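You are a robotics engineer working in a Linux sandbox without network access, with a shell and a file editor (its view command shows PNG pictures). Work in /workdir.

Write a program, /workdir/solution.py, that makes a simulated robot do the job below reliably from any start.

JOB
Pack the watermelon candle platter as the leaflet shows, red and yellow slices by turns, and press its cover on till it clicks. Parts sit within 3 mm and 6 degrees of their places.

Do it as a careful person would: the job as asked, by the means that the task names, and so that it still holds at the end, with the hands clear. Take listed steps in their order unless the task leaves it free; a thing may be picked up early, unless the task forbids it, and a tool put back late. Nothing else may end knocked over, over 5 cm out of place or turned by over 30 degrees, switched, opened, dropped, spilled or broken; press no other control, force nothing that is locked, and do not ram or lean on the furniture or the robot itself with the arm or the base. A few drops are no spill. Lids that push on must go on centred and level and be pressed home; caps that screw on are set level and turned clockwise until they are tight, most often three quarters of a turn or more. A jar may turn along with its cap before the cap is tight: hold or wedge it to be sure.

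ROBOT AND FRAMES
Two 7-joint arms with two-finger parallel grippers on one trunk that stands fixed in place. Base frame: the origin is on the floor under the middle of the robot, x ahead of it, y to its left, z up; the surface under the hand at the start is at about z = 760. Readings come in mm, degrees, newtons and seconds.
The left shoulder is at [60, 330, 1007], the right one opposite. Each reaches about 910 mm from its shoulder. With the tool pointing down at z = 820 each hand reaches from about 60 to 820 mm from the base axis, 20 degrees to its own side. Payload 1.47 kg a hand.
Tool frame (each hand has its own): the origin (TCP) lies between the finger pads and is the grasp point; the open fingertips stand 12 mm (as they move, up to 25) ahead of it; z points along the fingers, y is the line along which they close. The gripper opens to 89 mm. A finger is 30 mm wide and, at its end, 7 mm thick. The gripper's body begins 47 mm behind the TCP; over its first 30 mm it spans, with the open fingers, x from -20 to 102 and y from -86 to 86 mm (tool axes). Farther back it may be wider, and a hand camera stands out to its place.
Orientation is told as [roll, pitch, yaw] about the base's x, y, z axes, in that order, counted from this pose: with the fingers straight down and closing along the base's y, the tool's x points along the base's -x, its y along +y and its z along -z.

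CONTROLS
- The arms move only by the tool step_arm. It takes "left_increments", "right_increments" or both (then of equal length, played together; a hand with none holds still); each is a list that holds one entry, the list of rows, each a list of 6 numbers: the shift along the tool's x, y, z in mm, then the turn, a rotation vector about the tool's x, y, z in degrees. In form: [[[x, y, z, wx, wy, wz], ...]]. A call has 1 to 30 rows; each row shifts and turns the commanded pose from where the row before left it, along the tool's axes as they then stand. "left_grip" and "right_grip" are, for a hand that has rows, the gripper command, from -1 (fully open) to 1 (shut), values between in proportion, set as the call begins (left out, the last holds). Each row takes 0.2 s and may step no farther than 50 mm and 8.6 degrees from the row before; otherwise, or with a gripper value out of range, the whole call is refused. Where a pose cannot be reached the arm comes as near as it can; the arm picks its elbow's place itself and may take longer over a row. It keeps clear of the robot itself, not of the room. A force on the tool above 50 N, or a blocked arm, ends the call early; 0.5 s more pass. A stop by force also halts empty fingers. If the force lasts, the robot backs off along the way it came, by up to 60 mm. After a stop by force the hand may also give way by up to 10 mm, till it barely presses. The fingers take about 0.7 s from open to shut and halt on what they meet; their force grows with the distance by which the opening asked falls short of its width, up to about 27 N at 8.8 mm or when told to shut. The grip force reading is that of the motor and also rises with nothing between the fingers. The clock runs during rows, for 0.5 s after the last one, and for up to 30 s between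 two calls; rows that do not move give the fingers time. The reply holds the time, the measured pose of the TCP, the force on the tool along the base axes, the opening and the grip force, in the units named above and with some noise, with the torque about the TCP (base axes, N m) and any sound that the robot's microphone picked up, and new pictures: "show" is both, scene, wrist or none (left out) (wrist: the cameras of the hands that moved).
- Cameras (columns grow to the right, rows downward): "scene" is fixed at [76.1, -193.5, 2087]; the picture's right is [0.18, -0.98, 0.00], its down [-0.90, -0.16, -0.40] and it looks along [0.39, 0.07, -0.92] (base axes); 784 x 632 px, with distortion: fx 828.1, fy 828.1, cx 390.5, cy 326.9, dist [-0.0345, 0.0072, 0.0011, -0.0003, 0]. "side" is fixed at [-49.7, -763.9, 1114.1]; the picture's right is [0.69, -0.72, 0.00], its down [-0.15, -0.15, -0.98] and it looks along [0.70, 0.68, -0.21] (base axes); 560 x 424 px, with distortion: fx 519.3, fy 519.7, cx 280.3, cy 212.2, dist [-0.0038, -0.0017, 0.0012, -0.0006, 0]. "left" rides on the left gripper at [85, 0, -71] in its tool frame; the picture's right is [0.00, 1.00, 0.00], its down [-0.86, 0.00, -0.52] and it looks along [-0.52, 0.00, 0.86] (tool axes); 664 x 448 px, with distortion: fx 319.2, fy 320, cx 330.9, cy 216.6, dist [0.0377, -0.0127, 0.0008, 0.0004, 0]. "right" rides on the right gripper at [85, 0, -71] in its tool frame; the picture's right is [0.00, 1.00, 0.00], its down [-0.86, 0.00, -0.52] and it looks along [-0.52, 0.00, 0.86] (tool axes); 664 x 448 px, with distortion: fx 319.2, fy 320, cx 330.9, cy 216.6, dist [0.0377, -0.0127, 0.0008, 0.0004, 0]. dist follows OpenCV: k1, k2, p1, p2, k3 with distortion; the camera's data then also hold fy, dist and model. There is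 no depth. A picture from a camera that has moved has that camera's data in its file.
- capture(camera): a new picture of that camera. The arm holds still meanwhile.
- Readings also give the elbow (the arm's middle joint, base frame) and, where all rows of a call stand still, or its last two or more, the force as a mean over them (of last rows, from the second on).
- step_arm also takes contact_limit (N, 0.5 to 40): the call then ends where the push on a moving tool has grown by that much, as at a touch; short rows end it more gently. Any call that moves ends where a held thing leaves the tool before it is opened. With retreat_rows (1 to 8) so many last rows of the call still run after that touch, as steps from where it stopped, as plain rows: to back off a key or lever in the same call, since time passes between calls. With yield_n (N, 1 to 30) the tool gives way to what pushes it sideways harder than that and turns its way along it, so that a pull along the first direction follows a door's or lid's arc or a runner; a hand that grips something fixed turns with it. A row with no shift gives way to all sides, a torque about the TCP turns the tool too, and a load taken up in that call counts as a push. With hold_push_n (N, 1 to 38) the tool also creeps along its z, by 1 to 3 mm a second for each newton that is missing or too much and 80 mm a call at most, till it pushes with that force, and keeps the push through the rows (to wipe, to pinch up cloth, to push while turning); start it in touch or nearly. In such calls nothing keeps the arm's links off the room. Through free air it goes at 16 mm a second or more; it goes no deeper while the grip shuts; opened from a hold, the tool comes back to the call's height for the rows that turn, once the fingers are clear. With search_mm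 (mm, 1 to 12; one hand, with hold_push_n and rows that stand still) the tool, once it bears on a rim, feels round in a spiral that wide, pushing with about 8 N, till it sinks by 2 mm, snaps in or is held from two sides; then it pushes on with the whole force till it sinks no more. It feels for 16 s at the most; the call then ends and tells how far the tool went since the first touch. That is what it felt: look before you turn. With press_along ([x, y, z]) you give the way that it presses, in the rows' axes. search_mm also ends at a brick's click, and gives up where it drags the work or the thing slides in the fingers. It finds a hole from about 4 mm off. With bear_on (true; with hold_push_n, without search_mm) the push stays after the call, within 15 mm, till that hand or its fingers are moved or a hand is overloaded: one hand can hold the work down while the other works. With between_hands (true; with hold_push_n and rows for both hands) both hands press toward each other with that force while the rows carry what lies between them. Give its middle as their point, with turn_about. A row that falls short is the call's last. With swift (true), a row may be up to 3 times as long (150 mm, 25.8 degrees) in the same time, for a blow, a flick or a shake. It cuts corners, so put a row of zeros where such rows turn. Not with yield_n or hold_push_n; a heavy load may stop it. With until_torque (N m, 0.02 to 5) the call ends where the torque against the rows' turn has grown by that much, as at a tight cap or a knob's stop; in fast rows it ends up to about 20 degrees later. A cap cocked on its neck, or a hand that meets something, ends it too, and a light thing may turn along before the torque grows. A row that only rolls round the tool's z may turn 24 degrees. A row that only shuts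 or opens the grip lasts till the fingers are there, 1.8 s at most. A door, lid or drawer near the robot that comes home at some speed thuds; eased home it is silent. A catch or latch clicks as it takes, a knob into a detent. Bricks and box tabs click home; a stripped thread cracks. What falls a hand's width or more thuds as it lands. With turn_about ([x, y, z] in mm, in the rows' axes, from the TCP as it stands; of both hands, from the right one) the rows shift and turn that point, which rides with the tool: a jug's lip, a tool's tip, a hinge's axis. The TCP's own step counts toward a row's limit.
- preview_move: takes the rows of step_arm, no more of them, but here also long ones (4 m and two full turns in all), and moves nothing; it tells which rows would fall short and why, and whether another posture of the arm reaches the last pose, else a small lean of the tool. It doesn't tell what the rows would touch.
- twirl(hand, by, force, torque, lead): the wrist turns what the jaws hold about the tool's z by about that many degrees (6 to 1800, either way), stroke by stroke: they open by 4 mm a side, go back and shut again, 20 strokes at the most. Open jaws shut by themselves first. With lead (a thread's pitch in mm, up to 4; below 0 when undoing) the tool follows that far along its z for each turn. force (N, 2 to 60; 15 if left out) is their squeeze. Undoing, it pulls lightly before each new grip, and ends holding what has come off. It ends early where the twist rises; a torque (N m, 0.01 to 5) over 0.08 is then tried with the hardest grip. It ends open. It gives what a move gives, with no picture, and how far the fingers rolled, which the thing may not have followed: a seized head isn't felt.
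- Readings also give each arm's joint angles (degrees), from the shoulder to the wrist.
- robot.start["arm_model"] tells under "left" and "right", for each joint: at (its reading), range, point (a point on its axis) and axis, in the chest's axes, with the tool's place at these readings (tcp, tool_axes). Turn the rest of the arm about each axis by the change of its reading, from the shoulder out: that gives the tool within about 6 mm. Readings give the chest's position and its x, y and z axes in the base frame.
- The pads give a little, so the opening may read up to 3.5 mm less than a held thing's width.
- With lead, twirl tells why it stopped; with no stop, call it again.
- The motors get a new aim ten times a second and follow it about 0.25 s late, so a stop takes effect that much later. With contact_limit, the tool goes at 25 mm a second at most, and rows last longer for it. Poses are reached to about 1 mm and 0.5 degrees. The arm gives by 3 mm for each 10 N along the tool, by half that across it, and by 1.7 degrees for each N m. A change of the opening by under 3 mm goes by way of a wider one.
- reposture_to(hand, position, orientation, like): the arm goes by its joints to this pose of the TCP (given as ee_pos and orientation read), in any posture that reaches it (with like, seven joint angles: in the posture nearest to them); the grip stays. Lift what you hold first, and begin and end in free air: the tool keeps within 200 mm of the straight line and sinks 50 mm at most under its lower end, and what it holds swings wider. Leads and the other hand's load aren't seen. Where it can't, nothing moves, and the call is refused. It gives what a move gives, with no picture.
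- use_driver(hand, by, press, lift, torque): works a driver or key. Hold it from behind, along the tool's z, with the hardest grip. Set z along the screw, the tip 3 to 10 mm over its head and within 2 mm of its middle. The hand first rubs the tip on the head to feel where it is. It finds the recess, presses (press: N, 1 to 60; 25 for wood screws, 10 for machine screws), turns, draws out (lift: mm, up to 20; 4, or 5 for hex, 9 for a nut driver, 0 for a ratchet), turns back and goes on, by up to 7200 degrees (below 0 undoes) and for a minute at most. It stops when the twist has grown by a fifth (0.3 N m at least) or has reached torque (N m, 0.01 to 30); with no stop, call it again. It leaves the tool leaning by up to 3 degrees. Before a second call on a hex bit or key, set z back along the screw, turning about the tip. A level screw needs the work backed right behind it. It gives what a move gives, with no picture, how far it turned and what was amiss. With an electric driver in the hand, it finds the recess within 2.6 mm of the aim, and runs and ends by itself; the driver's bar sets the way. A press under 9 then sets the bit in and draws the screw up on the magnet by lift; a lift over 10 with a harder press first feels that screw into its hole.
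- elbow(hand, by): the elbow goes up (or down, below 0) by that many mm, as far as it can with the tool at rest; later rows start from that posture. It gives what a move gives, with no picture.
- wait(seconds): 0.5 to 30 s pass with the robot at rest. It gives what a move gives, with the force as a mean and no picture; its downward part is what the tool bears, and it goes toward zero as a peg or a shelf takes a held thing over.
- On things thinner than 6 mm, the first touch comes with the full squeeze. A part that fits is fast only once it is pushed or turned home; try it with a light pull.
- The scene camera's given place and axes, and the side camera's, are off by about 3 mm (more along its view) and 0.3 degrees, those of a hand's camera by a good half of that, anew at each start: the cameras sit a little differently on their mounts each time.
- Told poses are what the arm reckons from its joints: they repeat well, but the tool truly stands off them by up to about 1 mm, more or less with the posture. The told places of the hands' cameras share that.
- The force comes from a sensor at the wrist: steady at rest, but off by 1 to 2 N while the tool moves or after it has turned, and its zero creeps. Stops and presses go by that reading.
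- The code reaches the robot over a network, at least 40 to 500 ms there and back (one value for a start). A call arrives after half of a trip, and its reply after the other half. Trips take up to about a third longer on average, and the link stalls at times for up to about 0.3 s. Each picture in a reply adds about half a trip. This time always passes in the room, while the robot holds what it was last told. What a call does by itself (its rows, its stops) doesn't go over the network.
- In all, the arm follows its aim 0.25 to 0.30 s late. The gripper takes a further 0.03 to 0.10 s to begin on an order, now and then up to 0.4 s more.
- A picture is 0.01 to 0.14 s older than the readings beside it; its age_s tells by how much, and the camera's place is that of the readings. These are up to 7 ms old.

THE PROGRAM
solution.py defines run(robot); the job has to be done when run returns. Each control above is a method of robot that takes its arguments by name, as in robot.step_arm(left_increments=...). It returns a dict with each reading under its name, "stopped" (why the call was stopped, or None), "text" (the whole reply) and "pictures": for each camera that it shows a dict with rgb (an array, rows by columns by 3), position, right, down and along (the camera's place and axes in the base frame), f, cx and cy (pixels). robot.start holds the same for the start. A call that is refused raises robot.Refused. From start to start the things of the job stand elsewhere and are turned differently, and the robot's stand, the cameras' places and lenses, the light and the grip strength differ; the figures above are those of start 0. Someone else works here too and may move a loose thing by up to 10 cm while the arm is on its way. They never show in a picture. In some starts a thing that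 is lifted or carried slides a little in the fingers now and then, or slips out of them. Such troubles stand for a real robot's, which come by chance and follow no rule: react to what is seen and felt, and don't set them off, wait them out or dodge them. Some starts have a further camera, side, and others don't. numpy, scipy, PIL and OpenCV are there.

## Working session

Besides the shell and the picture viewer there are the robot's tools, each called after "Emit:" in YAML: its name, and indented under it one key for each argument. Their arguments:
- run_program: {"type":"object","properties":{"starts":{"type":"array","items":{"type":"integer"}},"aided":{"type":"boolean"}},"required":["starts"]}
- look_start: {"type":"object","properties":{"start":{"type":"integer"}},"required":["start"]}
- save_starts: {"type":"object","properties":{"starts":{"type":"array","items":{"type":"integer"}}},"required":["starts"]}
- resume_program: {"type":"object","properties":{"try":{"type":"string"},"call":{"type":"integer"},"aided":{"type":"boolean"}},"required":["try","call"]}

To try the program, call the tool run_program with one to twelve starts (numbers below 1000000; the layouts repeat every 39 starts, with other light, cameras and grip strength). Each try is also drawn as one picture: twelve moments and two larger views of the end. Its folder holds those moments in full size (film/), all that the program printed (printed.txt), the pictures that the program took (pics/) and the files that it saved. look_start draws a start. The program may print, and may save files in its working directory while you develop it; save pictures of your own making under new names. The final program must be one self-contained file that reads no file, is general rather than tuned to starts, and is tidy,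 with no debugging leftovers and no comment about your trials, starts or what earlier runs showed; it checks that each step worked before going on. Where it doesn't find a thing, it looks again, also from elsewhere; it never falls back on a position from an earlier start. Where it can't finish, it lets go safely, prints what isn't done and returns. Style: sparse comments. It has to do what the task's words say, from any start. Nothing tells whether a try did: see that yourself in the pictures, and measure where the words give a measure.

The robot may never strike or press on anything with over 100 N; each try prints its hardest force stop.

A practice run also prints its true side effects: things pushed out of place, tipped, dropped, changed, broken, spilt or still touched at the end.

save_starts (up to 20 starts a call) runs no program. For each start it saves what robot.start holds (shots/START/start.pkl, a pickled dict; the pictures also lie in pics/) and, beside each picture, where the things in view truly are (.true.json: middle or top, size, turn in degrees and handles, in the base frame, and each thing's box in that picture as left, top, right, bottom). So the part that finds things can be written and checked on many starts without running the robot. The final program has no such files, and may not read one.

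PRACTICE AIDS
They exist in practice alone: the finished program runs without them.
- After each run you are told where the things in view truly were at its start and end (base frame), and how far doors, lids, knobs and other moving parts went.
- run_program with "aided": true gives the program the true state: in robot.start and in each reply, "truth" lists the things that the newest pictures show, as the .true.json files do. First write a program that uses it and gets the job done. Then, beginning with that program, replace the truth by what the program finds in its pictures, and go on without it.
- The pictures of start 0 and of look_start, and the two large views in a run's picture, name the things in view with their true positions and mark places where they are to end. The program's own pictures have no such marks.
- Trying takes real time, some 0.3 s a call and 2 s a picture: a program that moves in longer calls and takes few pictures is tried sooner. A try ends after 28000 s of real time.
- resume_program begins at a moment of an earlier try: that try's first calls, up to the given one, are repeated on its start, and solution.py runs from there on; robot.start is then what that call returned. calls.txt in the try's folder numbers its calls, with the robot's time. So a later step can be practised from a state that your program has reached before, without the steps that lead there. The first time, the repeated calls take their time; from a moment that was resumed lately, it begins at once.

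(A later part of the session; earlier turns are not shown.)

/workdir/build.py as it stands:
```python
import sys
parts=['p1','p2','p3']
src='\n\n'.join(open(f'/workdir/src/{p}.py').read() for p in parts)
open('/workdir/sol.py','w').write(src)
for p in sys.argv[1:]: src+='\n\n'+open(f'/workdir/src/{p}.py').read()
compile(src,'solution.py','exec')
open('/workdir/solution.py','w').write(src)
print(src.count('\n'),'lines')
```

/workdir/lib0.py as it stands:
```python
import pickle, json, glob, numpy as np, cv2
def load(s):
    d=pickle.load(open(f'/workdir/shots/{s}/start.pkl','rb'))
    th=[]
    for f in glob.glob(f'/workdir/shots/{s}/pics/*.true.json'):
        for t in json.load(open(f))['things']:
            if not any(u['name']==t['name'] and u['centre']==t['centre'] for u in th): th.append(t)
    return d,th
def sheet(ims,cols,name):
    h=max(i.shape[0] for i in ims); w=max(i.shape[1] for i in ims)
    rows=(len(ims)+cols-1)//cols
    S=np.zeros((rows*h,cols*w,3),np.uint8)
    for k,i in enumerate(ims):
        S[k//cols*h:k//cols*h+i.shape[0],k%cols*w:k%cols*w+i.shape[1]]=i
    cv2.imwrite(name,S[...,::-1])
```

```bash
cd /workdir && cat src/p3.py
```

```text
# The job

Stance = namedtuple("Stance", "cost tool opening")
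Move = namedtuple("Move", "cost part arm hold pick slot")
STAGING_COST, BLOCKED_COST = 20.0, 100.0
ENTRY = 13.0
SEARCH_PLACES = [(650, 120), (600, 350), (380, 300), (400, 50), (380, -250), (600, -350), (650, -120)]


class Job:
    def __init__(self, robot):
        self.robot = robot
        self.arms = [Arm(robot, side) for side in ("left", "right")]
        self.kinds = [Slice(RED), Slice(YELLOW), Candle(), Cover()]
        self.platter = Platter()
        self.loose = []
        self.closed = False
        self.overview = None
        self.on_table = []
        self.taken_from = self.lost_at = None

    # What is known

    def things(self, but=None):
        fixed = [] if self.platter.pose is None else [self.platter] + self.platter.contents()
        return fixed + [part for part in self.loose if part is not but]

    def left_to_pack(self, kind):
        return 0 if self.closed else kind.count - sum(part.name == kind.name for part in self.platter.packed.values())

    def due(self):
        return next((kind for kind in self.kinds if self.left_to_pack(kind)), None)

    def loose_of(self, kind):
        return [part for part in self.loose if part.name == kind.name]

    def unseen(self, kind):
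        held = sum(arm.load.name == kind.name for arm in self.arms if arm.load)
        return self.left_to_pack(kind) - len(self.loose_of(kind)) - held

    def free_slots(self, kind):
        packed = self.platter.packed
        if not isinstance(kind, Slice):
            return [] if kind.name in packed else [kind.name]
        bays = {slot: part for slot, part in packed.items() if isinstance(part, Slice)}
        return [slot for slot in range(6) if slot not in bays
                and all(((slot - other) % 2 == 0) == (part.colour == kind.colour) for other, part in bays.items())]

    # Looking

    def observe(self, view):
        """Brings all that is known up to date with a picture."""
        held = [arm.held() for arm in self.arms if arm.load]
        platter_seen = self.observe_platter(view, self.loose + held)
        for part in list(self.loose):
            others = self.things(but=part) + held
            if view.sees(part, others, 0.6):
                seen = part.track(view, others)
                if not seen:
                    self.loose.remove(part)
                    self.lost_at = part.pose[:2, 3]
                else:
                    part.update(seen, view)
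        if not held:
            for kind in self.kinds:
                if self.unseen(kind) > 0 and (view is self.overview or kind is self.due()):
                    found = sorted(kind.find(view, self.things()), key=lambda part: -part.score)
                    self.loose += found[:self.unseen(kind)]
        veiled = platter_seen and any(isinstance(part, Cover) and apart(part.pose, self.platter.pose) < 150
                                      for part in self.loose + held)
        if platter_seen and view.is_close(self.platter.pose) and not veiled:
            self.check_packing(view, held)

    def observe_platter(self, view, others):
        platter, seen = self.platter, None
        platter.score = 0.0
        if platter.pose is not None:
            if not view.sees(platter, others, 0.35):
                return False
            seen = platter.track(view, others)
        seen = seen or best_of(platter.find(view, others), 0)
        if seen:
            platter.update(seen, view)
        elif view is self.overview:
            platter.pose = None
        return bool(seen)

    def seated(self, view, kind, slot, others, least):
        """A part of this kind, in the platter's frame, if one is seen to sit level in this slot."""
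        seat = self.platter.pose @ kind.seat(slot)
        level = refine(view, kind, seat, [2, 2, 0.1, 0.05, 0.05, kind.spread[-1]], 3, others, share=0.4)
        if level.score < least or differ(seat, level.right_way_up(view, others).pose, 2.9, 4.5):
            return None
        free = level.track(view, others)
        if free and free.score > level.score + 0.1 and differ(level.pose, free.pose, 5.5, 7):
            return None
        return level.at(inverse(self.platter.pose) @ level.pose, level.score)

    def check_packing(self, view, held):
        """Counts as packed just those parts that are seen to sit in their places."""
        packed = self.platter.packed
        for slot in list(packed):
            was = packed.pop(slot)
            part, others = was.at(self.platter.pose @ was.pose), self.things() + held
            now = self.seated(view, part, slot, others, 0.35) if view.sees(part, others, 0.42) else was
            if now:
                packed[slot] = now
            else:
                self.loose += filter(None, [part.track(view, others)])
        for kind in self.kinds[:-1]:
            for slot in self.free_slots(kind):
                seat = self.platter.pose @ kind.seat(slot)
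                part = next((part for part in self.loose_of(kind) if apart(part.pose, seat) < 8), None)
                if self.left_to_pack(kind) and slot in self.free_slots(kind):
                    now = self.seated(view, kind, slot, self.things(but=part) + held, 0.55 if part else 0.8)
                    if now:
                        packed[slot] = now
                        self.loose = [other for other in self.loose if other is not part]

    def look(self, arm):
        view = arm.look()
        if arm.load:
            self.check_load(arm, view)
        self.observe(view)

    def check_load(self, arm, view):
        """Measures how the load sits in the fingers."""
        part, axes, others = arm.held(), arm.tool[:3, :3], self.things()

        def fit(pose, play):
            return refine(view, part, pose, [6, 1, 6, 0.5, play, 1], 2, others, None, axes, axes, share=0.4)

        def swung(angles):
            pads = apply(arm.tool, 15 * Z)
            return [turned(part.pose, turn(angle * axes[:, 1]), pads) for angle in angles]

        seen = fit(part.pose, 0.3)
        fits = [fit(pose, 4) for pose in swung((0, -4, 4))]
        if not best_of(fits, 0.9):
            fits += [fit(pose, 4) for pose in search(view, part, swung(range(-40, 41, 5)), 16, 1, others, axes.T[::2])[:4]]
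        seen = best_of(fits, seen.score + 0.025) or seen
        if seen.score < part.least_score:
            raise Setback(f"the {part.name} does not sit in the fingers as it should")
        arm.load = seen.at(inverse(arm.tool) @ seen.pose, seen.score)

    def lacking(self):
        return self.platter.pose is None or self.unseen(self.due()) > 0

    def survey(self):
        """Looks over the table from above, and then with each hand for what is still missing."""
        for arm in self.arms:
            arm.park(self.things())
        picture = self.robot.capture(camera="scene")["pictures"]["scene"]
        axes = Rotation.from_matrix(np.transpose([picture[key] for key in ("right", "down", "along")])).as_matrix()
        self.overview = View(picture, frame(picture["position"], axes))
        self.observe(self.overview)
        likely = [self.lost_at, None if self.platter.pose is None else self.platter.pose[:2, 3]]
        for place in [place for place in likely if place is not None] + SEARCH_PLACES:
            if self.lacking():
                self.look_at(np.r_[place, TABLE + 20])

    def look_at(self, place):
        views = []
        for arm, yaw, lean in itertools.product(self.arms, range(0, 360, 30), (10, 30)):
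            axes = turn(yaw * Z) @ DOWN @ turn(lean * Y)
            tool = frame(place - axes @ (CAMERA_PLACE + 230 * CAMERA_AXES[:, 2] + 30 * X), axes)
            views.append((arm.effort(tool) + arm.parked + (30 - lean) / 20, arm, tool))
        cost, arm, tool = min(views, key=lambda view: view[0])
        if cost < np.inf:
            self.travel(arm, tool, show="wrist")
            self.look(arm)

    # Planning

    def stances(self, part, holds, things, gaps=(0,), slack=(0,)):
        """For each arm and hold that works on a part at its pose, the best way to stand there."""
        floor = min(TABLE + BOARD, max(part.corners()[:, 2].min(), TABLE) + 2)
        shapes = [(gap, hand_points(part.width + gap)) for gap in gaps]
        found = {}
        for arm, (index, hold) in itertools.product(self.arms, enumerate(holds)):
            options = []
            for twist, angle in itertools.product(part.twists, slack):
                tool = part.pose @ twist @ hold
                tool = turned(tool, turn(angle * tool[:3, 0]), part.pose[:3, 3])
                options.append((arm.effort(shifted(tool, 30 * Z)) + abs(angle) + 0.3 * index / len(holds), tool))
            for cost, tool in sorted(options, key=lambda option: option[0]):
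                if cost < np.inf and (arm, index) not in found:
                    for gap, points in shapes:
                        if clearance(apply(tool, points), things, floor) > -0.3:
                            found[arm, index] = Stance(cost + (gap < gaps[0]) / 2, tool, part.width + gap)
                            break
        return found

    def puts(self, kind, slot):
        fixed = [self.platter] + self.platter.contents()
        return self.stances(kind.at(self.platter.pose @ kind.seat(slot)), kind.holds, fixed)

    def picks(self, part, holds, slack=(0,)):
        return self.stances(part, holds, self.things(but=part), (14, 7), slack)

    def moves(self, part, puts):
        """For each slot, the cheapest way straight there, else the way to a free spot for a new grip."""
        picks, found = self.picks(part, part.holds), {}
        for slot in self.free_slots(part):
            direct = [Move(pick.cost + puts[slot][arm, index].cost, part, arm, part.holds[index], pick, slot)
                      for (arm, index), pick in picks.items() if (arm, index) in puts[slot]]
            found[slot] = min(direct, key=lambda move: move.cost, default=None)
        detour = None if all(found.values()) else self.staging(part)
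        return {slot: move or detour for slot, move in found.items()}

    def staging(self, part):
        moves = [Move(BLOCKED_COST, part, None, None, None, None)]
        for slack in ([0], [-8, 8, -16, 16]):
            for (arm, index), pick in self.picks(part, part.spare_holds, slack).items():
                hold = part.spare_holds[index]
                moves += [Move(STAGING_COST + pick.cost + cost, part, arm, hold, pick, None)
                          for cost, _, _ in part.landings(hold)]
            if len(moves) > 1:
                break
        return min(moves, key=lambda move: move.cost)

    def plan(self):
        """The next move; slices are shared out among the bays so that all of them go in with least effort."""
        due = self.due()
        parts = [part for part in self.loose if type(part) is type(due)]
        puts = {slot: self.puts(due, slot) for slot in {slot for part in parts for slot in self.free_slots(part)}}
        choices = [self.moves(part, puts) for part in parts]

        def by_turns(slots):
            return (all(slot in choice for slot, choice in zip(slots, choices))
                    and (len(slots) == 1 or len({(slot + part.colour) % 2 for slot, part in zip(slots, parts)}) == 1))

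        ways = [[choice[slot] for slot, choice in zip(slots, choices)]
                for slots in itertools.permutations(puts, len(parts)) if by_turns(slots)]
        way = min(ways, key=lambda moves: sum(move.cost for move in moves))
        move = min((move for move in way if move.part.name == due.name), key=self.urgency)
        return move if move.arm else self.make_room(move.part)

    def urgency(self, move):
        return move.cost + (apart(move.arm.tool, move.part.pose) / 100 if move.arm else 0)

    def make_room(self, part):
        for other in sorted(self.loose, key=lambda other: apart(other.pose, part.pose)):
            move = self.staging(other)
            if move.arm and other.distance(part.pose[:3, 3]) < 50:
                return move
        raise Setback(f"no hand can get at the {part.name}")

    def free_spots(self, radius):
        """Level, empty places among the things of the job, where the table is known to be."""
        view = self.overview
        places, plan, framed = view.from_above(np.dstack([view.rg, view.gb, view.light / 4]), TABLE + 4)
        plan = cv2.blur(plan, (3, 3))
        disc = cv2.getStructuringElement(cv2.MORPH_ELLIPSE, (2 * int((radius + 12) / 3) + 1,) * 2)
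        even = framed & (cv2.morphologyEx(plan, cv2.MORPH_GRADIENT, disc).max(-1) < 0.1)
        hull = cv2.convexHull(np.array(self.on_table, np.float32))
        spots = []
        for place in places[::2, ::2][even[::2, ::2]]:
            if (cv2.pointPolygonTest(hull, place[:2], False) >= 0
                    and all(np.linalg.norm(place - spot) > 45 for spot in spots)
                    and all(thing.distance(place + 10 * Z) > radius + 28 for thing in self.things())):
                spots.append(place)
        return spots

    # Handling

    def travel(self, arm, goal, **options):
        for other in self.arms:
            if other is not arm:
                other.park(self.things())
        arm.travel(goal, self.things(), **options)

    def pick_up(self, move):
        """Looks twice on the way down and grips; False if the part is not where the plan took it to be."""
        arm, part = move.arm, move.part
        planned = part.pose
        stance = inverse(planned) @ move.pick.tool
        self.travel(arm, move.pick.tool @ frame(-60 * Z), opening=FULL_OPENING, show="wrist")
        self.look(arm)
        if part not in self.loose or differ(planned, part.pose, 20, 6):
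            return False
        planned = part.pose
        arm.go(planned @ stance @ frame(-28 * Z), pace=8, opening=move.pick.opening, show="wrist")
        self.look(arm)
        if part not in self.loose or differ(planned, part.pose, 6, 6):
            self.withdraw(arm)
            return False
        goal = part.pose @ stance
        if arm.go(goal @ frame(-24 * Z), goal @ frame(-4 * Z), pace=5, contact_limit=5):
            arm.go(goal, pace=3, contact_limit=5)
        if differ(arm.tool, goal, 3, 3):
            raise Setback(f"the fingers met something beside the {part.name}")
        arm.set_opening(part.width - 10)
        if not -3 < arm.opening - part.width < 5:
            raise Setback(f"the fingers did not close squarely on the {part.name}")
        self.loose.remove(part)
        self.taken_from = part.pose[:3, 3]
        inside = inverse(arm.tool) @ part.pose
        arm.load = part.at(shifted(inside, -inside[1, 3] * Y))
        arm.go(shifted(arm.aim, 22 * Z), pace=6)
        return True

    def release(self, arm):
        part, arm.load = arm.held(), None
        self.loose.append(part)
        if arm.push > 5:
            arm.go(shifted(arm.aim, min(0.2 * arm.push, 6) * Z))
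        arm.set_opening(part.width + 8)
        self.withdraw(arm)
        self.look(arm)

    def withdraw(self, arm):
        arm.go(arm.within_reach(shifted(arm.aim, 22 * Z - 8 * arm.tool[:3, 2])), pace=8)
        arm.go(arm.within_reach(shifted(arm.aim, 12 * Z - 25 * arm.tool[:3, 2])), opening=FULL_OPENING, show="wrist")

    def places_for(self, arm):
        """Tool poses that put the load on a free spot, with the pose in which it comes to rest; the best first."""
        load, things = arm.load, self.things()
        hold, points = inverse(load.pose), hand_points(load.width + 8)
        spots = self.free_spots(load.radius) or [self.taken_from]
        options = []
        for spot, yaw, (cost, pose, rest) in itertools.product(spots, range(0, 360, 30), load.landings(hold)):
            place = frame([*spot[:2], TABLE + BOARD], turn(yaw * Z))
            tool = place @ pose @ hold
            cost += arm.effort(tool) + apart(place, arm.tool) / 200
            if cost < np.inf and clearance(apply(tool, points) - BOARD * Z, things, 0) > 8:
                options.append((cost, tool, place @ rest))
        return sorted(options, key=lambda option: option[0])

    def set_down(self, arm):
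        """Puts the load on a free spot, as nearly upright as it will go and turned to suit its next move."""
        load, rated = arm.load, []
        puts = {slot: self.puts(load, slot) for slot in self.free_slots(load) if self.platter.pose is not None}
        for cost, tool, rest in self.places_for(arm)[:40]:
            later = min(move.cost for move in self.moves(load.at(rest), puts).values()) if puts else 0
            rated.append((cost + later, tool))
            if later < STAGING_COST:
                break
        if not rated:
            raise Setback(f"there is no free spot for the {load.name}")
        self.travel(arm, shifted(min(rated, key=lambda option: option[0])[1], 25 * Z))
        self.put_down(arm, 45)

    def put_down(self, arm, depth):
        arm.go(shifted(arm.aim, -depth * Z), pace=2, contact_limit=4)
        self.release(arm)

    def insert(self, arm, slot):
        name = arm.load.name
        seats = [arm.load.seat(slot) @ twist for twist in arm.load.twists]
        seat = min(seats, key=lambda seat: arm.effort(self.platter.pose @ shifted(seat, 30 * Z) @ inverse(arm.load.pose)))
        aside = 6.0 if isinstance(arm.load, Slice) and {(slot + 1) % 6, (slot - 1) % 6} & set(self.platter.packed) else 0.0

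        def aim(x, y, height):
            return self.platter.pose @ seat @ frame([x, y, height]) @ inverse(arm.load.pose)

        def look():
            self.look(arm)
            if not self.platter.score:
                raise Setback("the platter is not where it was")
            if self.due().name != name or slot not in self.free_slots(arm.load):
                raise Setback("the platter is not packed as it was")
            if clearance(apply(aim(0, 0, 0), hand_points(arm.opening)), self.things(), TABLE) < -1:
                raise Setback(f"the {name} has shifted too far in the fingers")

        for _ in range(4):
            self.travel(arm, aim(aside, 0, arm.load.hover), show="wrist")
            look()
            if not differ(arm.tool, aim(aside, 0, arm.load.hover), 15, 10):
                break
        arm.go(aim(aside, 0, arm.load.hover - 10), pace=6)
        if arm.go(aim(aside, 0, arm.load.hover - 14), aim(aside, 0, ENTRY + 2), pace=5, contact_limit=5):
            arm.go(aim(0, 0, ENTRY + 1), pace=2, show="wrist")
        for x, y in ((0, 0), (0, 0), (0.8, 0), (-0.8, 0), (0, 1), (0, -1)):
            look()
            arm.go(aim(x, y, ENTRY - 1), aim(x, y, -0.8), pace=1.6, contact_limit=4)
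            height = (arm.tool - aim(0, 0, 0))[2, 3]
            if self.press_home(arm, height) if isinstance(arm.load, Cover) else height < 2.5:
                self.release(arm)
                return
            arm.go(shifted(arm.aim, max(ENTRY + 2 - height, 4) * Z), pace=4, show="wrist")
        raise Setback(f"the {name} did not go into its place")

    def press_home(self, arm, height):
        if "heard" not in arm.reply["text"] and height < 7:
            arm.go(shifted(arm.aim, -12 * Z), pace=1, contact_limit=20)
        self.closed = "snap" in arm.reply["text"]
        return self.closed

    def advance(self):
        if self.lacking():
            self.survey()
        if self.platter.pose is None or not self.loose_of(self.due()):
            raise Setback(f"the {'platter' if self.platter.pose is None else self.due().name} is nowhere to be seen")
        self.on_table += [thing.pose[:2, 3] for thing in self.things()]
        move = self.plan()
        if self.pick_up(move):
            if move.slot is None:
                self.look(move.arm)
                self.set_down(move.arm)
            else:
                self.insert(move.arm, move.slot)

    def free_hands(self):
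        for arm in self.arms:
            for _ in range(3):
                if arm.load:
                    self.attempt(self.set_down, arm)
            if arm.load:
                self.put_down(arm, arm.held().corners()[:, 2].min() - TABLE + 3)
            if arm.opening < FULL_OPENING - 2:
                self.lost_at = arm.tool[:2, 3]
                arm.set_opening(arm.opening + 6)
                self.withdraw(arm)

    def recover(self):
        self.free_hands()
        self.survey()

    def attempt(self, step, *arguments):
        try:
            step(*arguments)
        except (Setback, self.robot.Refused) as setback:
            print(f"Setback: {setback}")
            return False
        return True

    def run(self):
        upset, setbacks_in_a_row = False, 0
        for _ in range(50):
            upset = (upset and not self.attempt(self.recover)) or not self.attempt(self.advance)
            setbacks_in_a_row = setbacks_in_a_row + 1 if upset else 0
            if self.closed or setbacks_in_a_row == 6:
                break
        self.attempt(self.free_hands)
        for arm in self.arms:
            self.attempt(arm.park, self.things())
        undone = [f"{self.left_to_pack(kind)} x {kind.name}" for kind in self.kinds if self.left_to_pack(kind)]
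        print("Not done: " + ", ".join(undone) if undone else "The platter is packed and its cover has clicked on.")


def run(robot):
    Job(robot).run()
```

```bash
cd /workdir && sed -n 376,535p src/p1.py; cat src/dev.py; cat ed.py; cat tp.py
```

```text
        seeds = seeds[view.shows(seeds, others)]
        if len(seeds) < 3 or not view.faces(seeds[0], near.pose[:3, 2], 70, 1.0):
            return self
        around, within = (lookup(view.rgb, view.project(seeds + (offsets @ near.pose[:3, :3].T)[:, None]))[..., 0]
                          for offsets in (4 * radial(np.arange(0, 360, 30.0)), grid(range(-2, 3), range(-2, 3), [0])))
        shade = np.median(within.min(0) / (np.median(around, 0) + 1))
        return near if shade < 0.85 else far if shade > 0.92 else self

    def fit(self, view, spot, others):
        spread = [50, 50, 8, 15, 15, 50]
        found = []
        for rest in self.rests:
            height = TABLE + 5 - (self.solids[0].corners @ rest[2]).min()
            place = view.eye + (spot - view.eye) * (view.eye[2] - height - 8) / (view.eye[2] - spot[2]) - 8 * Z
            poses = [frame(place, turn(yaw * Z) @ rest) for yaw in range(0, 360, 15)]
            poses = search(view, self, poses, 21, 3.5, others)[:3]
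            found += [refine(view, self, pose, spread, 6, others) for pose in poses[:2]]
            if not best_of(found, 0.85):
                leans = [turn(18 * axis) for axis in radial(np.arange(0, 360, 45.0))]
                poses = search(view, self, [turned(p, lean) for p in poses for lean in leans], 9, 3, others)
                found += [refine(view, self, pose, spread, 5, others) for pose in poses[:3]]
            if best_of(found, 0.75):
                break
        return best_of(found, self.least_score)

    def find(self, view, others):
        found = []
        for spot in view.spots(view.paints[..., self.colour], TABLE + 32, 18, 0.2, 7):
            known = list(others) + found
            if view.shows(spot[None], known)[0]:
                piece = self.fit(view, spot, known)
                if piece and all(part.distance(piece.pose[:3, 3]) > 2 for part in known):
                    found.append(piece.right_way_up(view, known))
        return found


class Candle(Part):
    """Origin in the middle, z towards the wick."""
    name = "white candle"
    HALF = 27.0
    count, width, radius, hover = 1, 36.0, 18.0, 50.0
    solids = [drum(radius, -HALF, HALF)]
    rests = [np.eye(3), turn(90 * X), turn(-90 * X)]
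    holds = grips(HALF, width, [(0, 18, -15), (25, 19, -11), (40, 19, -4)], [90])
    spare_holds = every_way(holds + grips(HALF, width, [(45, 28, -6), (62, 38, -4), (90, 42, 8)], [90]))

    def seat(self, slot):
        return frame((PLATTER_FLOOR + self.HALF) * Z)

    def outline(self, eye):
        return drum_outline(eye, self.radius, 0.5 - self.HALF, self.HALF, 0.5)

    def key_outline(self, eye):
        return drum_outline(eye, self.radius, 0.5 - self.HALF, self.HALF, 0.5, creases=False)

    def right_way_up(self, view, others):
        near, far = facing_first(view, self)
        wick = apply(near.pose, grid((-2, -1, 0, 1, 2), (-2, -1, 0, 1, 2), self.HALF + np.array([0, 2, 4, 6])))
        if not view.faces(wick[0], near.pose[:3, 2], 58, 1.5) or not view.shows(wick, others).all():
            return self
        plain = apply(near.pose, 9 * radial(np.arange(0, 360, 10.0)) + self.HALF * Z)
        detail = abs(cv2.GaussianBlur(view.light, (0, 0), 0.8) - cv2.GaussianBlur(view.light, (0, 0), 3))
        mark, grain = (lookup(detail, view.project(points)) for points in (wick, plain))
        return near if mark.max() > 5 * (np.median(grain) + 0.002) else far

    def find(self, view, others):
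        usual = float(np.median(view.light))
        pale = ramp(np.hypot(view.rg, view.gb - 0.04), 0.14, 0.07) * ramp(view.light - usual, -0.3, 0.5)
        found = []
        for spot in view.spots(pale, TABLE + 40, 20, 0.12, 6):
            standing = [frame([*spot[:2], TABLE + self.HALF + z]) for z in (0, BOARD)]
            lying = [frame([*spot[:2], TABLE + self.radius + 4], turn(yaw * Z) @ turn(90 * Y))
                     for yaw in range(0, 180, 15)]
            for pose in search(view, self, standing, 24, 2, others):
                found.append(refine(view, self, pose, [50, 50, 5, 2, 2, 0.01], 3, others))
            for pose in search(view, self, lying, 24, 3, others)[:2]:
                found.append(refine(view, self, pose, [50, 50, 5, 30, 4, 0.01], 4, others, turn_axes=pose[:3, :3]))

        def is_wax(part):
            rg, gb, light = tint(view, part)
            return np.hypot(rg, gb - 0.05) < 0.1 and light > usual - 0.1

        return [part for part in found if part.score > 0.78 and is_wax(part)]


class Cover(Part):
    """Origin on top of the knob."""
    name = "cover"
    KNOB, ROOF, FOOT = 13.85, -20.2, -88.7
    count, width, radius, hover = 1, 2 * KNOB, 80.0, 72.0
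    solids = [drum(KNOB, ROOF, 0), drum(radius, FOOT, ROOF)]
    spread = [3, 3, 0.01]
    least_score, mark_weight = 0.5, 0.4
    holds = grips(0, width, [(0, 18, -15), (25, 18, -10), (40, 18, -3)], [90])
    spare_holds = holds

    def seat(self, slot):
        return frame((PLATTER_FLOOR + 0.5 - self.FOOT) * Z)

    def key_outline(self, eye):
        return drum_outline(eye, self.KNOB, -11.3, 0, creases=False)

    def marks(self, eye):
        band = circle_edge(78.6, -78.7, 60, LIGHT, 1)
        return np.vstack([circle_edge(78.2, self.ROOF, 60), circle_edge(79.1, -86.8, 60, LIGHT),
                          band[band[:, :2] @ eye[:2] < 64 ** 2]])

    def outline(self, eye):
        return np.vstack([self.key_outline(eye), self.marks(eye), circle_edge(73.9, -21.5, 40, LIGHT)])

    def levelled(self, view, others):
        """Only the knob is easy to see, so the lean is found by trying the hem all round it."""
        def leaning(lean):
            return frame(apply(self.pose, -6 * Z), turn(lean)) @ frame(6 * Z)

        def fit(pose, play):
            return refine(view, self, pose, [20, 20, view.depth_spread(pose), play, play, 0.01], 2, others, share=0.5)

        level = fit(leaning(0 * Z), 0.05)
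        if not view.is_close(self.pose):
            return level
        poses = [self.pose, level.pose]
        if level.score < 0.8:
            poses += search(view, self, map(leaning, grid(range(-33, 34, 3), range(-33, 34, 3), [0])), 2, 2, others)[:3]
        return best_of([fit(pose, 4) for pose in poses], level.score + 0.04) or level

    def find(self, view, others):
        tan = np.clip(view.gb, -0.1, 0.3) * (1 - view.paints[..., :LIGHT].max(-1))
        found = []
        for spot in view.spots(tan, TABLE + BOARD - self.FOOT, 14, 0.05, 6):
            for pose in search(view, self, [frame(spot - z * Z) for z in (0, BOARD)], 15, 1.5):
                found.append(refine(view, self, pose, [50, 50, 3, 1.5, 1.5, 0.01], 2))

        def is_wood(part):
            rg, gb, _ = tint(view, part)
            return 0.08 < rg < 0.45 and 0.15 < gb < 0.6 and gb > rg - 0.04

        return [part for part in found if part.score > 0.77 and is_wood(part)]


class Platter(Part):
    """Origin under the middle, x through a bay. Packed parts are kept with poses in this frame."""
    name = "platter"
    RIM = 24.0
    solids = [drum(76.5, 0, RIM), drum(85.5, 0, PLATTER_FLOOR)]
    least_score = 0.5

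    def __init__(self):
        super().__init__()
        self.packed = {}

    def contents(self):
        return [part.at(self.pose @ part.pose) for part in self.packed.values()]

    def outline(self, eye):
        rows = [circle_edge(20.25, 22.1, 42, LIGHT, 1), circle_edge(22.5, 22.1, 42, LIGHT),
                circle_edge(70.7, 24.9, 40), circle_edge(73.9, 24.9, 40), circle_edge(84.8, 13.2, 40)]
        profile = np.array([[1.25, 15], [1.25, 19], [0, 24.1], [-1.25, 19], [-1.25, 15]])
        for along in radial(np.arange(30, 360, 60.0)):
            across = np.cross(Z, along)
# ---- dev harness
import sys, time, pickle, traceback
np.set_printoptions(precision=1, suppress=True, linewidth=200)
_log = None
def L(*a):
    print(*a, file=_log)
def _ps(p):
    return '%s %s y%.1f t%.1f s%.2f' % (p.name[:3], p.pose[:3, 3], heading(p.pose[:3, 0]), tilt(p.pose), p.score)
def _d(a, b):
    e = inverse(a) @ b
    return np.r_[e[:3, 3], turn_vector(e[:3, :3])]
class _Robot:
    def __init__(s, r):
        s.r, s.start, s.Refused, s.n, s.pic, s.t = r, r.start, r.Refused, 0, None, 0
    def __getattr__(s, name):
        def call(**k):
            s.n += 1
            if HOOK: HOOK(s, name, k)
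            try: o = getattr(s.r, name)(**k)
            except s.Refused as e:
                L('  #%d %s REFUSED %s' % (s.n, name, e)); raise
            h = 'left' if 'left_increments' in k or k.get('hand') == 'left' else 'right'
            x = [l[:150] for l in o['text'].split('\n') if not l.startswith(('left_', 'right_', 'chest', 'time', 'every row', 'picture', 'left joints', 'right joints'))]
            s.t = o.get('time', s.t)
            if name == 'preview_move':
                if x: L('  #%d preview' % s.n, x)
            elif h + '_ee_pos' in o:
                L('  #%d %s %s n%d' % (s.n, name[:4], h[0], len(k.get(h + '_increments', [[]])[0])), o[h + '_ee_pos'], o[h + '_orientation'], 'F', o[h + '_force'], 'w', o[h + '_width'], 'q', np.round(o[h + '_joint angles'][4:]), 't', o['time'], x or '')
            if o.get('pictures'): s.pic = o
            return o
        return call
HOOK = None
_looks = []
def _st(p): return (p.name, p.pose, p.score)
def _wrap(cls, name, before=None, after=None):
    f = getattr(cls, name)
    def g(self, *a, **k):
        if before: before(self, *a)
        o = f(self, *a, **k)
        if after: after(self, o, *a)
        return o
    setattr(cls, name, g)
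def _save(j, view, arm=None):
    o = j.robot.pic; (cam, p), = o['pictures'].items()
    _looks.append(dict(n=j.robot.n, cam=cam, pic={k: v for k, v in p.items() if k != 'rgb'}, png=cv2.imencode('.png', p['rgb'])[1], pose=frame(view.eye, view.axes),
        tool=arm and arm.tool, opening=arm and arm.opening, load=arm and arm.load and _st(arm.load), loose=[_st(p) for p in j.loose], platter=j.platter.pose,
        packed={k: _st(p) for k, p in j.platter.packed.items()}, truth=o.get('truth')))
def _obs0(j, view):
    j._t = time.process_time()
    if view is j.overview: _save(j, view)
def _obs1(j, o, view):
    L('LOOK %d (#%d) %.1fs' % (len(_looks) - 1, j.robot.n, time.process_time() - j._t), _ps(j.platter) if j.platter.pose is not None else None)
    L('   loose', ' | '.join(_ps(p) for p in j.loose))
    if j.platter.packed: L('   packed', ' | '.join('%s %s s%.2f' % (str(k)[:1], _d(p.seat(k), p.pose), p.score) for k, p in j.platter.packed.items()))
    T = j.robot.pic.get('truth')
    if T: L('   truth', ' | '.join('%s %s y%s t%s' % (t['name'][:8], t['centre'], t.get('yaw'), t.get('tilt')) for t in T if t['name'].endswith(('candle', 'cover', 'platter'))))
_wrap(Job, 'observe', _obs0, _obs1)
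_wrap(Arm, 'look', after=lambda a, v: _save(_job, v, a))
def _cl0(j, a, v): a._old = a.load.pose
_wrap(Job, 'check_load', _cl0, lambda j, o, a, v: L('LOAD', a.load.name, 'shift', (a.load.pose - a._old)[:3, 3], 'turn', turn_vector(a.load.pose[:3, :3] @ a._old[:3, :3].T), 's%.2f' % a.load.score))
_wrap(Job, 'plan', after=lambda j, m: L('PLAN', _ps(m.part), m.arm.side, 'lean %d' % round(angle_between(m.hold[:3, 2], -Z)), 'open', m.pick.opening, 'slot', m.slot, 'cost %.1f' % m.cost))
for _n in ('insert', 'set_down', 'release', 'survey', 'free_hands'):
    _wrap(Job, _n, before=lambda j, *a, n=_n: L(n.upper()))
_init = Setback.__init__
Setback.__init__ = lambda s, m: (L('SETBACK', m), _init(s, m))[1]
def run(robot):
    global _log, _job
    _log = open('log.txt', 'w', buffering=1)
    t0 = time.time()
    try:
        _job = Job(_Robot(robot))
        L('calib', [(a.camera[:3, 3] - CAMERA_PLACE, round(a.camera_score, 2)) for a in _job.arms])
        _job.run()
    except Exception:
        L(traceback.format_exc()); print(traceback.format_exc()[-600:])
    finally:
        pickle.dump(_looks, open('looks.pkl', 'wb'))
        L('END calls', _job.robot.n, 'looks', len(_looks), 'cpu %d real %d' % (time.process_time(), time.time() - t0))
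def sub(path,*pairs):
    s=open(path).read()
    for a,b in zip(pairs[::2],pairs[1::2]):
        assert s.count(a)==1,(s.count(a),a)
        s=s.replace(a,b)
    open(path,'w').write(s)
def between(path,a,b,new):
    s=open(path).read();i=s.index(a);j=s.index(b,i+1) if b else len(s)
    open(path,'w').write(s[:i]+new+s[j:])
import sys,time
from sol import *
from lib0 import load
class R: Refused=KeyError
def mk(s):
    d,th=load(s);r=R();r.start=d;Arm.calibrate=lambda *a:None;j=Job(r)
    for t in th:
        n=t['name']
        if n in('red slice candle','yellow slice candle'): j.loose.append(j.kinds[n[0]=='y'].at(frame(t['centre'],turn(t['yaw']*Z))))
        if n=='round white candle': j.loose.append(Candle().at(frame(t['centre'],turn(t['tilt']*X))))
        if n=='clear platter cover': j.loose.append(Cover().at(frame(t['centre']+44.3*Z)))
        if n=='round gift platter': j.platter.pose=frame([*t['centre'][:2],760],turn(t['yaw']*Z))
    return j
if __name__=='__main__':
  for s in eval(sys.argv[1]):
    j=mk(s);o='';t0=time.time()
    for k in range(8):
        try:m=j.plan()
        except Setback as e: o+=str(e);break
        slot=m.slot if m.slot is not None else j.free_slots(m.part)[0]
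        o+=' %s%s%d:%.1f'%(m.part.name[0],m.arm.side[0].upper(),round(angle_between(m.hold[:3,2],-Z)),m.cost)
        P=m.arm.route(m.pick.tool@frame(-60*Z),j.things());rows=np.array(m.arm.rows(P))
        assert np.linalg.norm(rows[:,:3],axis=1).max()<50 and np.linalg.norm(rows[:,3:],axis=1).max()<8.6
        j.loose.remove(m.part);j.platter.packed[slot]=m.part.at(m.part.seat(slot))
    print(s,o,'%.1fs'%(time.time()-t0))
```

```bash
cd /workdir && cat sm; cat lg; cat rq.py; cat rp.py; ls; ls runs | tail -30
```

```text
#!/bin/bash
# sm RUN: compact story of each try
for d in /workdir/runs/$(printf %03d $1)_start${2:-*}; do echo "== $(basename $d) $(tail -1 $d/log.txt)"
python3 - $d/log.txt <<'PY'
import sys,re
o='';n=0;look=0
for l in open(sys.argv[1]):
    if l.startswith('  #'):
        n=int(l.split()[0][1:])
        if 'preview' in l:o+=' pv#%d'%n
        if 'REFUSED' in l:o+=' REF#%d'%n
        m=re.search(r'heard: ([\w ,]+)',l)
        if m:o+=' <%s>'%m[1]
        if 'force on the tool' in l:o+=' t'
    if l.startswith('LOOK'):look=int(l.split()[1])
    m=re.match(r'PLAN (\w).* t([\d.]+) s[\d.]+ (\w)\w+ lean (\d+).*slot (\w)',l)
    if m:o+=' %s%s%s>%s'%(m[1],m[3].upper(),m[4],m[5])+('(t%d)'%float(m[2]) if float(m[2])>8 else '')
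    m=re.match(r'LOAD .* shift \[(.*)\] turn \[(.*)\] s(.*)',l)
    if m:
        a,b=([float(x) for x in g.split()] for g in m.groups()[:2])
        if max(map(abs,a))>2 or max(map(abs,b))>2.5 or float(m[3])<.7:o+=' {L%d %s %s %s}'%(look+1,a,b,m[3])
    if l.startswith('SETBACK'):o+=' [#%d L%d %s]'%(n,look,l[8:60].strip())
    if l.startswith('SURVEY'):o+=' S'
print(o[:900])
PY
done
#!/bin/bash
# lg RUN_START FROM TO [width] [exclude]: log lines between call numbers
r=${1%_*}; s=${1#*_}
f=/workdir/runs/$(printf %03d $r)_start$s/log.txt
awk -v a=$2 -v b=$3 '/^  #/{n=substr($1,2)+0} n>=a&&n<=b' $f | grep -vE "${5:-^   (loose|truth)}" | cut -c1-${4:-200}
from rp import *
def d(a,b):
    e=inverse(a)@b;return np.r_[e[:2,3],turn_vector(e[:3,:3])[2]].round(1)
Ls=looks(sys.argv[1])
for i in (eval(sys.argv[2]+',') if len(sys.argv)>2 else range(len(Ls))):
    j,a,v=state(Ls[i]);o='';t0=time.time();j.platter.score=-1
    try:
        if a.load:
            old=a.load.pose;j.check_load(a,v);o='L%.2f %s %s'%(a.load.score,(a.load.pose-old)[:3,3].round(1),turn_vector(a.load.pose[:3,:3]@old[:3,:3].T).round(1))
    except Setback as e:o='LOADFAIL'
    j.observe(v)
    if j.platter.score>=0:
        o+=' P%.2f %s'%(j.platter.score,j.platter.pose[:3,3].round(1))+''.join(' %s:%.2f'%(str(k)[0],p.score) for k,p in j.platter.packed.items())
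    print(i,Ls[i]['cam'][0],o,'|',' '.join('%s%.2f'%(p.name[0],p.score) for p in j.loose),'%.1fs'%(time.time()-t0))
import sys,pickle,glob,time
from sol import *
from lib0 import sheet
np.set_printoptions(precision=2,suppress=True,linewidth=170)
K={k.name:k for k in (Slice(RED),Slice(YELLOW),Candle(),Cover())}
def P(s): return K[s[0]].at(s[1],s[2])
def looks(run): r,s=str(run).split('_');return pickle.load(open('/workdir/runs/%03d_start%s/looks.pkl'%(int(r),s),'rb'))
class A:
    def held(s): return s.load.at(s.tool@s.load.pose)
def state(l):
    pic=dict(l['pic'],rgb=cv2.imdecode(l['png'],1))
    bl=[(inverse(l['tool']),s) for s in finger_solids(l['opening'])] if l['tool'] is not None else []
    v=View(pic,l['pose'],bl);v.raw=pic['rgb']
    j=object.__new__(Job);j.kinds=list(K.values());j.platter=Platter();j.platter.pose=l['platter'];j.platter.packed={k:P(s) for k,s in l['packed'].items()}
    j.loose=[P(s) for s in l['loose']];j.closed=False;j.lost_at=None;j.overview=v if l['cam']=='scene' else None
    a=A();a.tool=l['tool'];a.opening=l['opening'];a.load=l['load'] and P(l['load']);j.arms=[a]
    return j,a,v
def draw(v,parts,f=1.5,crop=None,others=None):
    im=cv2.resize(v.raw,None,fx=f,fy=f,interpolation=cv2.INTER_CUBIC)
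    for p in parts:
        if p is None or p.pose is None:continue
        Q=v.edges(p.outline,p.pose,[o for o in (parts if others is None else others) if o is not p and o is not None and o.pose is not None])[0]
        for u in v.project(Q):cv2.circle(im,tuple((((u+.5)*f-.5)*8).astype(int)),8,(0,255,255),-1,cv2.LINE_AA,3)
        cv2.putText(im,'%.2f'%p.score,tuple((v.project(p.pose[:3,3])*f).astype(int)),0,.5,(0,0,255),2)
    if crop is not None:
        c,r=crop;u=(v.project(c)*f).astype(int);u=np.clip(u,r,np.array(im.shape[1::-1])-r);im=im[u[1]-r:u[1]+r,u[0]-r:u[0]+r]
    return im
def ps(p): return p and '%s %s y%.1f t%.1f s%.2f'%(p.name[:3],p.pose[:3,3].round(1),heading(p.pose[:3,0]),tilt(p.pose),p.score)
if __name__=='__main__':
    Ls=looks(sys.argv[1]);ims=[];f=float(sys.argv[3]) if len(sys.argv)>3 else 1
    for i in eval(sys.argv[2]+','):
        j,a,v=state(Ls[i])
        try:
            if a.load:j.check_load(a,v)
        except Setback as e:print(i,e)
        j.observe(v)
        h=[a.load.at(a.held().pose,a.load.score)] if a.load else []
        ims.append(draw(v,[j.platter]+j.loose+h,f));cv2.putText(ims[-1],str(i),(5,20),0,.7,(255,255,0),2)
    sheet(ims,min(len(ims),int(2000/ims[0].shape[1])),'v/a.png')
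base0.py
build.py
e1.py
ed.py
eh.py
ev.py
lg
lib0.py
o.txt
o1.txt
o2.txt
old
pics
rp.py
rq.py
runs
rz.py
shots
sm
sol.py
solution.py
src
start0
t10.py
t11.py
t2.py
t3.py
t9.py
tp.py
tv.py
v
vis0.py
003_start0
004_start21
005_start21
006_start21
007_start0
008_start0
009_start1
009_start16
009_start2
009_start4
010_start37
010_start4
010_start42
010_start45
010_start55
010_start56
010_start62
010_start69
010_start71
010_start77
```

```bash
cd /workdir && export OMP_NUM_THREADS=1 OPENBLAS_NUM_THREADS=1 && python3 build.py dev && (python3 tp.py 'range(0,20)' > o1.txt & python3 tp.py 'range(20,39)' > o2.txt; wait; cat o1.txt o2.txt)
```

```text
1507 lines
0  rR0:1.2 rR0:1.2 rL15:2.3 yR0:1.1 yL0:1.5 yL30:3.5 wR0:1.0 cR0:1.1 0.6s
1  rL0:1.0 rL0:1.1 rR0:1.0 yL0:1.0 yL0:1.0 yR0:0.9 wR0:0.8 cR0:0.8 0.6s
2  rL0:1.0 rL0:1.0 rL0:1.3 yR0:1.0 yL0:1.0 yL0:1.1 wR0:0.9 cR0:1.0 0.5s
3  rL0:1.2 rL0:1.6 rL0:2.2 yL0:1.1 yL30:3.6 yL0:1.3 wL0:1.2 cR0:2.1 0.8s
4  rL0:2.2 rL30:4.0 rL30:3.9 yL30:3.9 yL30:4.1 yR30:4.5 wR0:1.1 cR0:1.5 1.1s
5  rL0:0.9 rL0:0.9 rL0:1.1 yL0:1.0 yL0:1.1 yL0:1.0 wR0:1.0 cR0:1.1 0.7s
6  rR0:1.8 rR15:3.3 rR15:3.5 yR0:2.0 yL30:3.8 yL30:4.0 wR0:1.0 cR0:1.2 0.8s
7  rR0:1.0 rR0:1.2 rR0:1.0 yL0:1.0 yL0:1.2 yR0:1.0 wR0:0.8 cR0:0.9 0.5s
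8  rL0:1.8 rL0:1.2 rL0:1.1 yR0:1.3 yL0:1.1 yL0:1.1 wR0:1.0 cR0:1.0 0.5s
9  rL0:1.1 rR0:1.3 rR0:1.9 yL0:1.2 yR0:1.4 yR0:1.2 wR0:0.9 cR0:1.0 0.8s
10  rL0:1.0 rR0:1.0 rR0:1.2 yL0:1.1 yR0:0.9 yR0:1.1 wR0:0.9 cR0:0.9 0.5s
11  rR0:1.2 rL0:1.9 rR0:1.6 yL0:1.9 yL0:1.4 yR0:1.4 wR0:1.0 cR0:1.1 0.8s
12  rL0:0.9 rL0:1.1 rL0:1.1 yL0:1.0 yL0:1.2 yL0:1.2 wR0:1.0 cR0:1.1 0.6s
13  rR0:1.0 rL0:1.2 rR0:1.1 yR0:1.0 yL0:1.2 yR0:1.1 wR0:0.9 cR0:0.9 0.6s
14  rL0:1.1 rL0:1.5 rL0:1.3 yL0:1.1 yL0:1.1 yL0:1.4 wR0:1.6 cR0:2.0 0.5s
15  rL0:1.0 rL0:1.1 rL0:1.2 yL0:1.2 yL0:1.0 yL0:1.1 wR0:0.9 cR0:1.0 0.6s
16  rL0:1.0 rL0:1.0 rL0:1.1 yL0:1.1 yL0:1.1 yR0:1.2 wR62:21.4 cR0:1.0 0.8s
17  rL0:1.1 rL0:1.3 rR15:2.4 yL0:1.2 yR0:2.3 yL30:4.4 wR0:1.0 cR0:1.1 1.0s
18  rL0:1.2 rL0:1.1 rL0:1.2 yL0:1.0 yR0:1.1 yL0:1.2 wR0:1.0 cR0:1.1 0.5s
19  rL0:1.0 rL0:1.2 rR0:1.1 yL0:1.1 yR0:1.0 yL0:1.1 wR0:0.9 cR0:0.9 0.5s
20  rL0:1.1 rL0:1.2 rL0:1.3 yL0:1.1 yL0:1.1 yR0:1.2 wR0:0.9 cR0:1.0 0.6s
21  rL0:0.8 rL0:1.0 rL0:1.1 yL0:1.0 yL0:0.9 yL0:1.0 wR0:0.9 cR0:0.9 0.5s
22  rL0:1.1 rL0:1.1 rR0:1.1 yL0:1.1 yR0:0.9 yL0:1.1 wR0:0.9 cR0:0.9 0.5s
23  rL0:1.7 rR15:2.4 rR0:2.2 yL0:1.2 yR0:1.3 yR30:4.2 wR0:1.0 cR0:1.1 0.6s
24  rL0:1.1 rL0:1.2 rL0:1.3 yL0:1.1 yL0:1.8 yL0:1.2 wL0:1.2 cR25:3.0 0.5s
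25  rL0:1.5 rL0:1.2 rL0:2.0 yL0:1.1 yR0:1.3 yL0:1.4 wR0:1.0 cR0:1.1 1.0s
26  rL0:1.0 rL0:1.0 rL0:1.0 yL0:0.9 yL0:1.0 yL0:1.2 wR0:0.9 cR0:0.9 0.5s
27  rL0:1.1 rL0:1.2 rL0:1.7 yL0:1.1 yL0:1.4 yL0:1.3 wL0:1.2 cR0:1.8 0.6s
28  rR0:1.2 rL0:1.5 rR0:1.3 yR0:1.1 yL0:1.3 yR0:1.5 wR0:0.9 cR0:1.0 0.8s
29  rL0:1.1 rL0:1.2 rL15:2.7 yL0:1.1 yL0:1.3 yR0:1.8 wR0:1.6 cR0:2.0 0.6s
30  rL30:4.2 rL30:4.0 rR15:3.2 yR30:3.9 yL30:4.8 yL30:3.9 wR0:1.5 cR0:1.9 1.2s
31  rL0:1.1 rL0:1.2 rL0:1.2 yL0:1.2 yL0:1.0 yL0:1.2 wR0:0.9 cR0:1.0 0.5s
32  rL0:1.1 rL0:1.1 rL0:1.6 yL0:1.0 yL0:1.1 yL0:1.4 wL0:1.2 cR25:3.0 0.6s
33  rR0:1.3 rL0:1.3 rR0:1.2 yL0:1.1 yR0:1.2 yL0:1.3 wR0:0.9 cR0:1.0 1.0s
34  rL0:1.0 rL0:1.0 rL0:1.0 yL0:1.1 yL0:0.9 yL0:1.1 wR0:1.0 cR0:1.0 0.7s
35  rL0:1.1 rL0:1.1 rL0:1.2 yR0:1.0 yL0:1.0 yL0:1.1 wR0:0.9 cR0:1.0 0.5s
36  rL0:1.1 rR0:1.2 rL0:1.2 yL0:1.0 yR0:1.3 yL0:1.2 wR0:0.9 cR0:1.0 0.5s
37  rL0:1.1 rR0:1.5 rL15:2.5 yL0:1.1 yR0:1.3 yL0:1.4 wR62:21.4 cR0:1.1 0.9s
38  rL0:1.1 rL0:1.8 rL15:2.4 yL0:1.3 yL0:1.8 yR30:4.1 wL0:1.3 cR25:3.1 1.0s
```

```bash
cd /workdir && ./sm 9 16; ./sm 10 37; ./sm 10 55; ./sm 10 69
```

```text
== 009_start16 END calls 262 looks 65 cpu 28 real 683
 S rL0>1 rL0>5 t rL0>3 yL0>2 yL0>0 t t t t yR0>4 wL65>N(t92) pv#122 pv#124 REF#126 pv#127 pv#129 REF#131 S wL65>N(t92) pv#150 pv#152 REF#154 pv#155 pv#157 REF#159 S wL65>N(t93) pv#178 pv#180 REF#182 pv#183 pv#185 REF#187 S wL65>N(t93) pv#206 pv#208 [#211 L52 the left arm did not get where it was sent] pv#212 pv#214 [#217 L52 the left arm did not get where it was sent] <thud> S wR0>w cR0>c <snap>
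== 010_start37 END calls 199 looks 61 cpu 19 real 445
 S rL0>3 rL0>3 rL15>5 rR0>1 yR0>0(t11) yL0>2 t yL0>4 wR90>N(t89) [#118 L34 there is no free spot for the white candle] [#118 L34 there is no free spot for the white candle] [#118 L34 there is no free spot for the white candle] [#118 L34 there is no free spot for the white candle] t S wR90>N(t89) [#133 L39 there is no free spot for the white candle] [#133 L39 there is no free spot for the white candle] [#133 L39 there is no free spot for the white candle] [#133 L39 there is no free spot for the white candle] t S wR90>N(t89) [#148 L44 there is no free spot for the white candle] [#148 L44 there is no free spot for the white candle] [#148 L44 there is no free spot for the white candle] [#148 L44 there is no free spot for the white candle] t S wR90>N(t88) [#163 L49 there is no free spot for the white candle] [#163 L49 there is no free spot for the white candle] [#163 L49 there is no free spot
== 010_start55 END calls 199 looks 63 cpu 19 real 453
 S rL0>1 rL0>3 rL0>5 rL0>5 t yL0>2 t yL0>0 yR0>4 wR62>N(t90) wR90>N(t88) [#118 L36 there is no free spot for the white candle] [#118 L36 there is no free spot for the white candle] [#118 L36 there is no free spot for the white candle] [#118 L36 there is no free spot for the white candle] t S wR90>N(t89) [#133 L41 there is no free spot for the white candle] [#133 L41 there is no free spot for the white candle] [#133 L41 there is no free spot for the white candle] [#133 L41 there is no free spot for the white candle] t S wR90>N(t89) [#148 L46 there is no free spot for the white candle] [#148 L46 there is no free spot for the white candle] [#148 L46 there is no free spot for the white candle] [#148 L46 there is no free spot for the white candle] t S wR90>N(t89) [#163 L51 there is no free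 spot for the white candle] [#163 L51 there is no free spot for the white candle] [#163 L51 there is no f
== 010_start69 END calls 116 looks 33 cpu 19 real 303
 S rL15>4(t15) rL0>3 [#19 L4 the red slice slipped out of the fingers] S rR0>3 rR0>5 rR65>N t [#61 L17 the fingers met something beside the red slice] S rR65>N t [#71 L20 the fingers met something beside the red slice] S rR65>N t [#81 L23 the fingers met something beside the red slice] S rR65>N t [#91 L26 the fingers met something beside the red slice] S rR65>N t [#101 L29 the fingers met something beside the red slice] S rR65>N t [#111 L32 the fingers met something beside the red slice]
```

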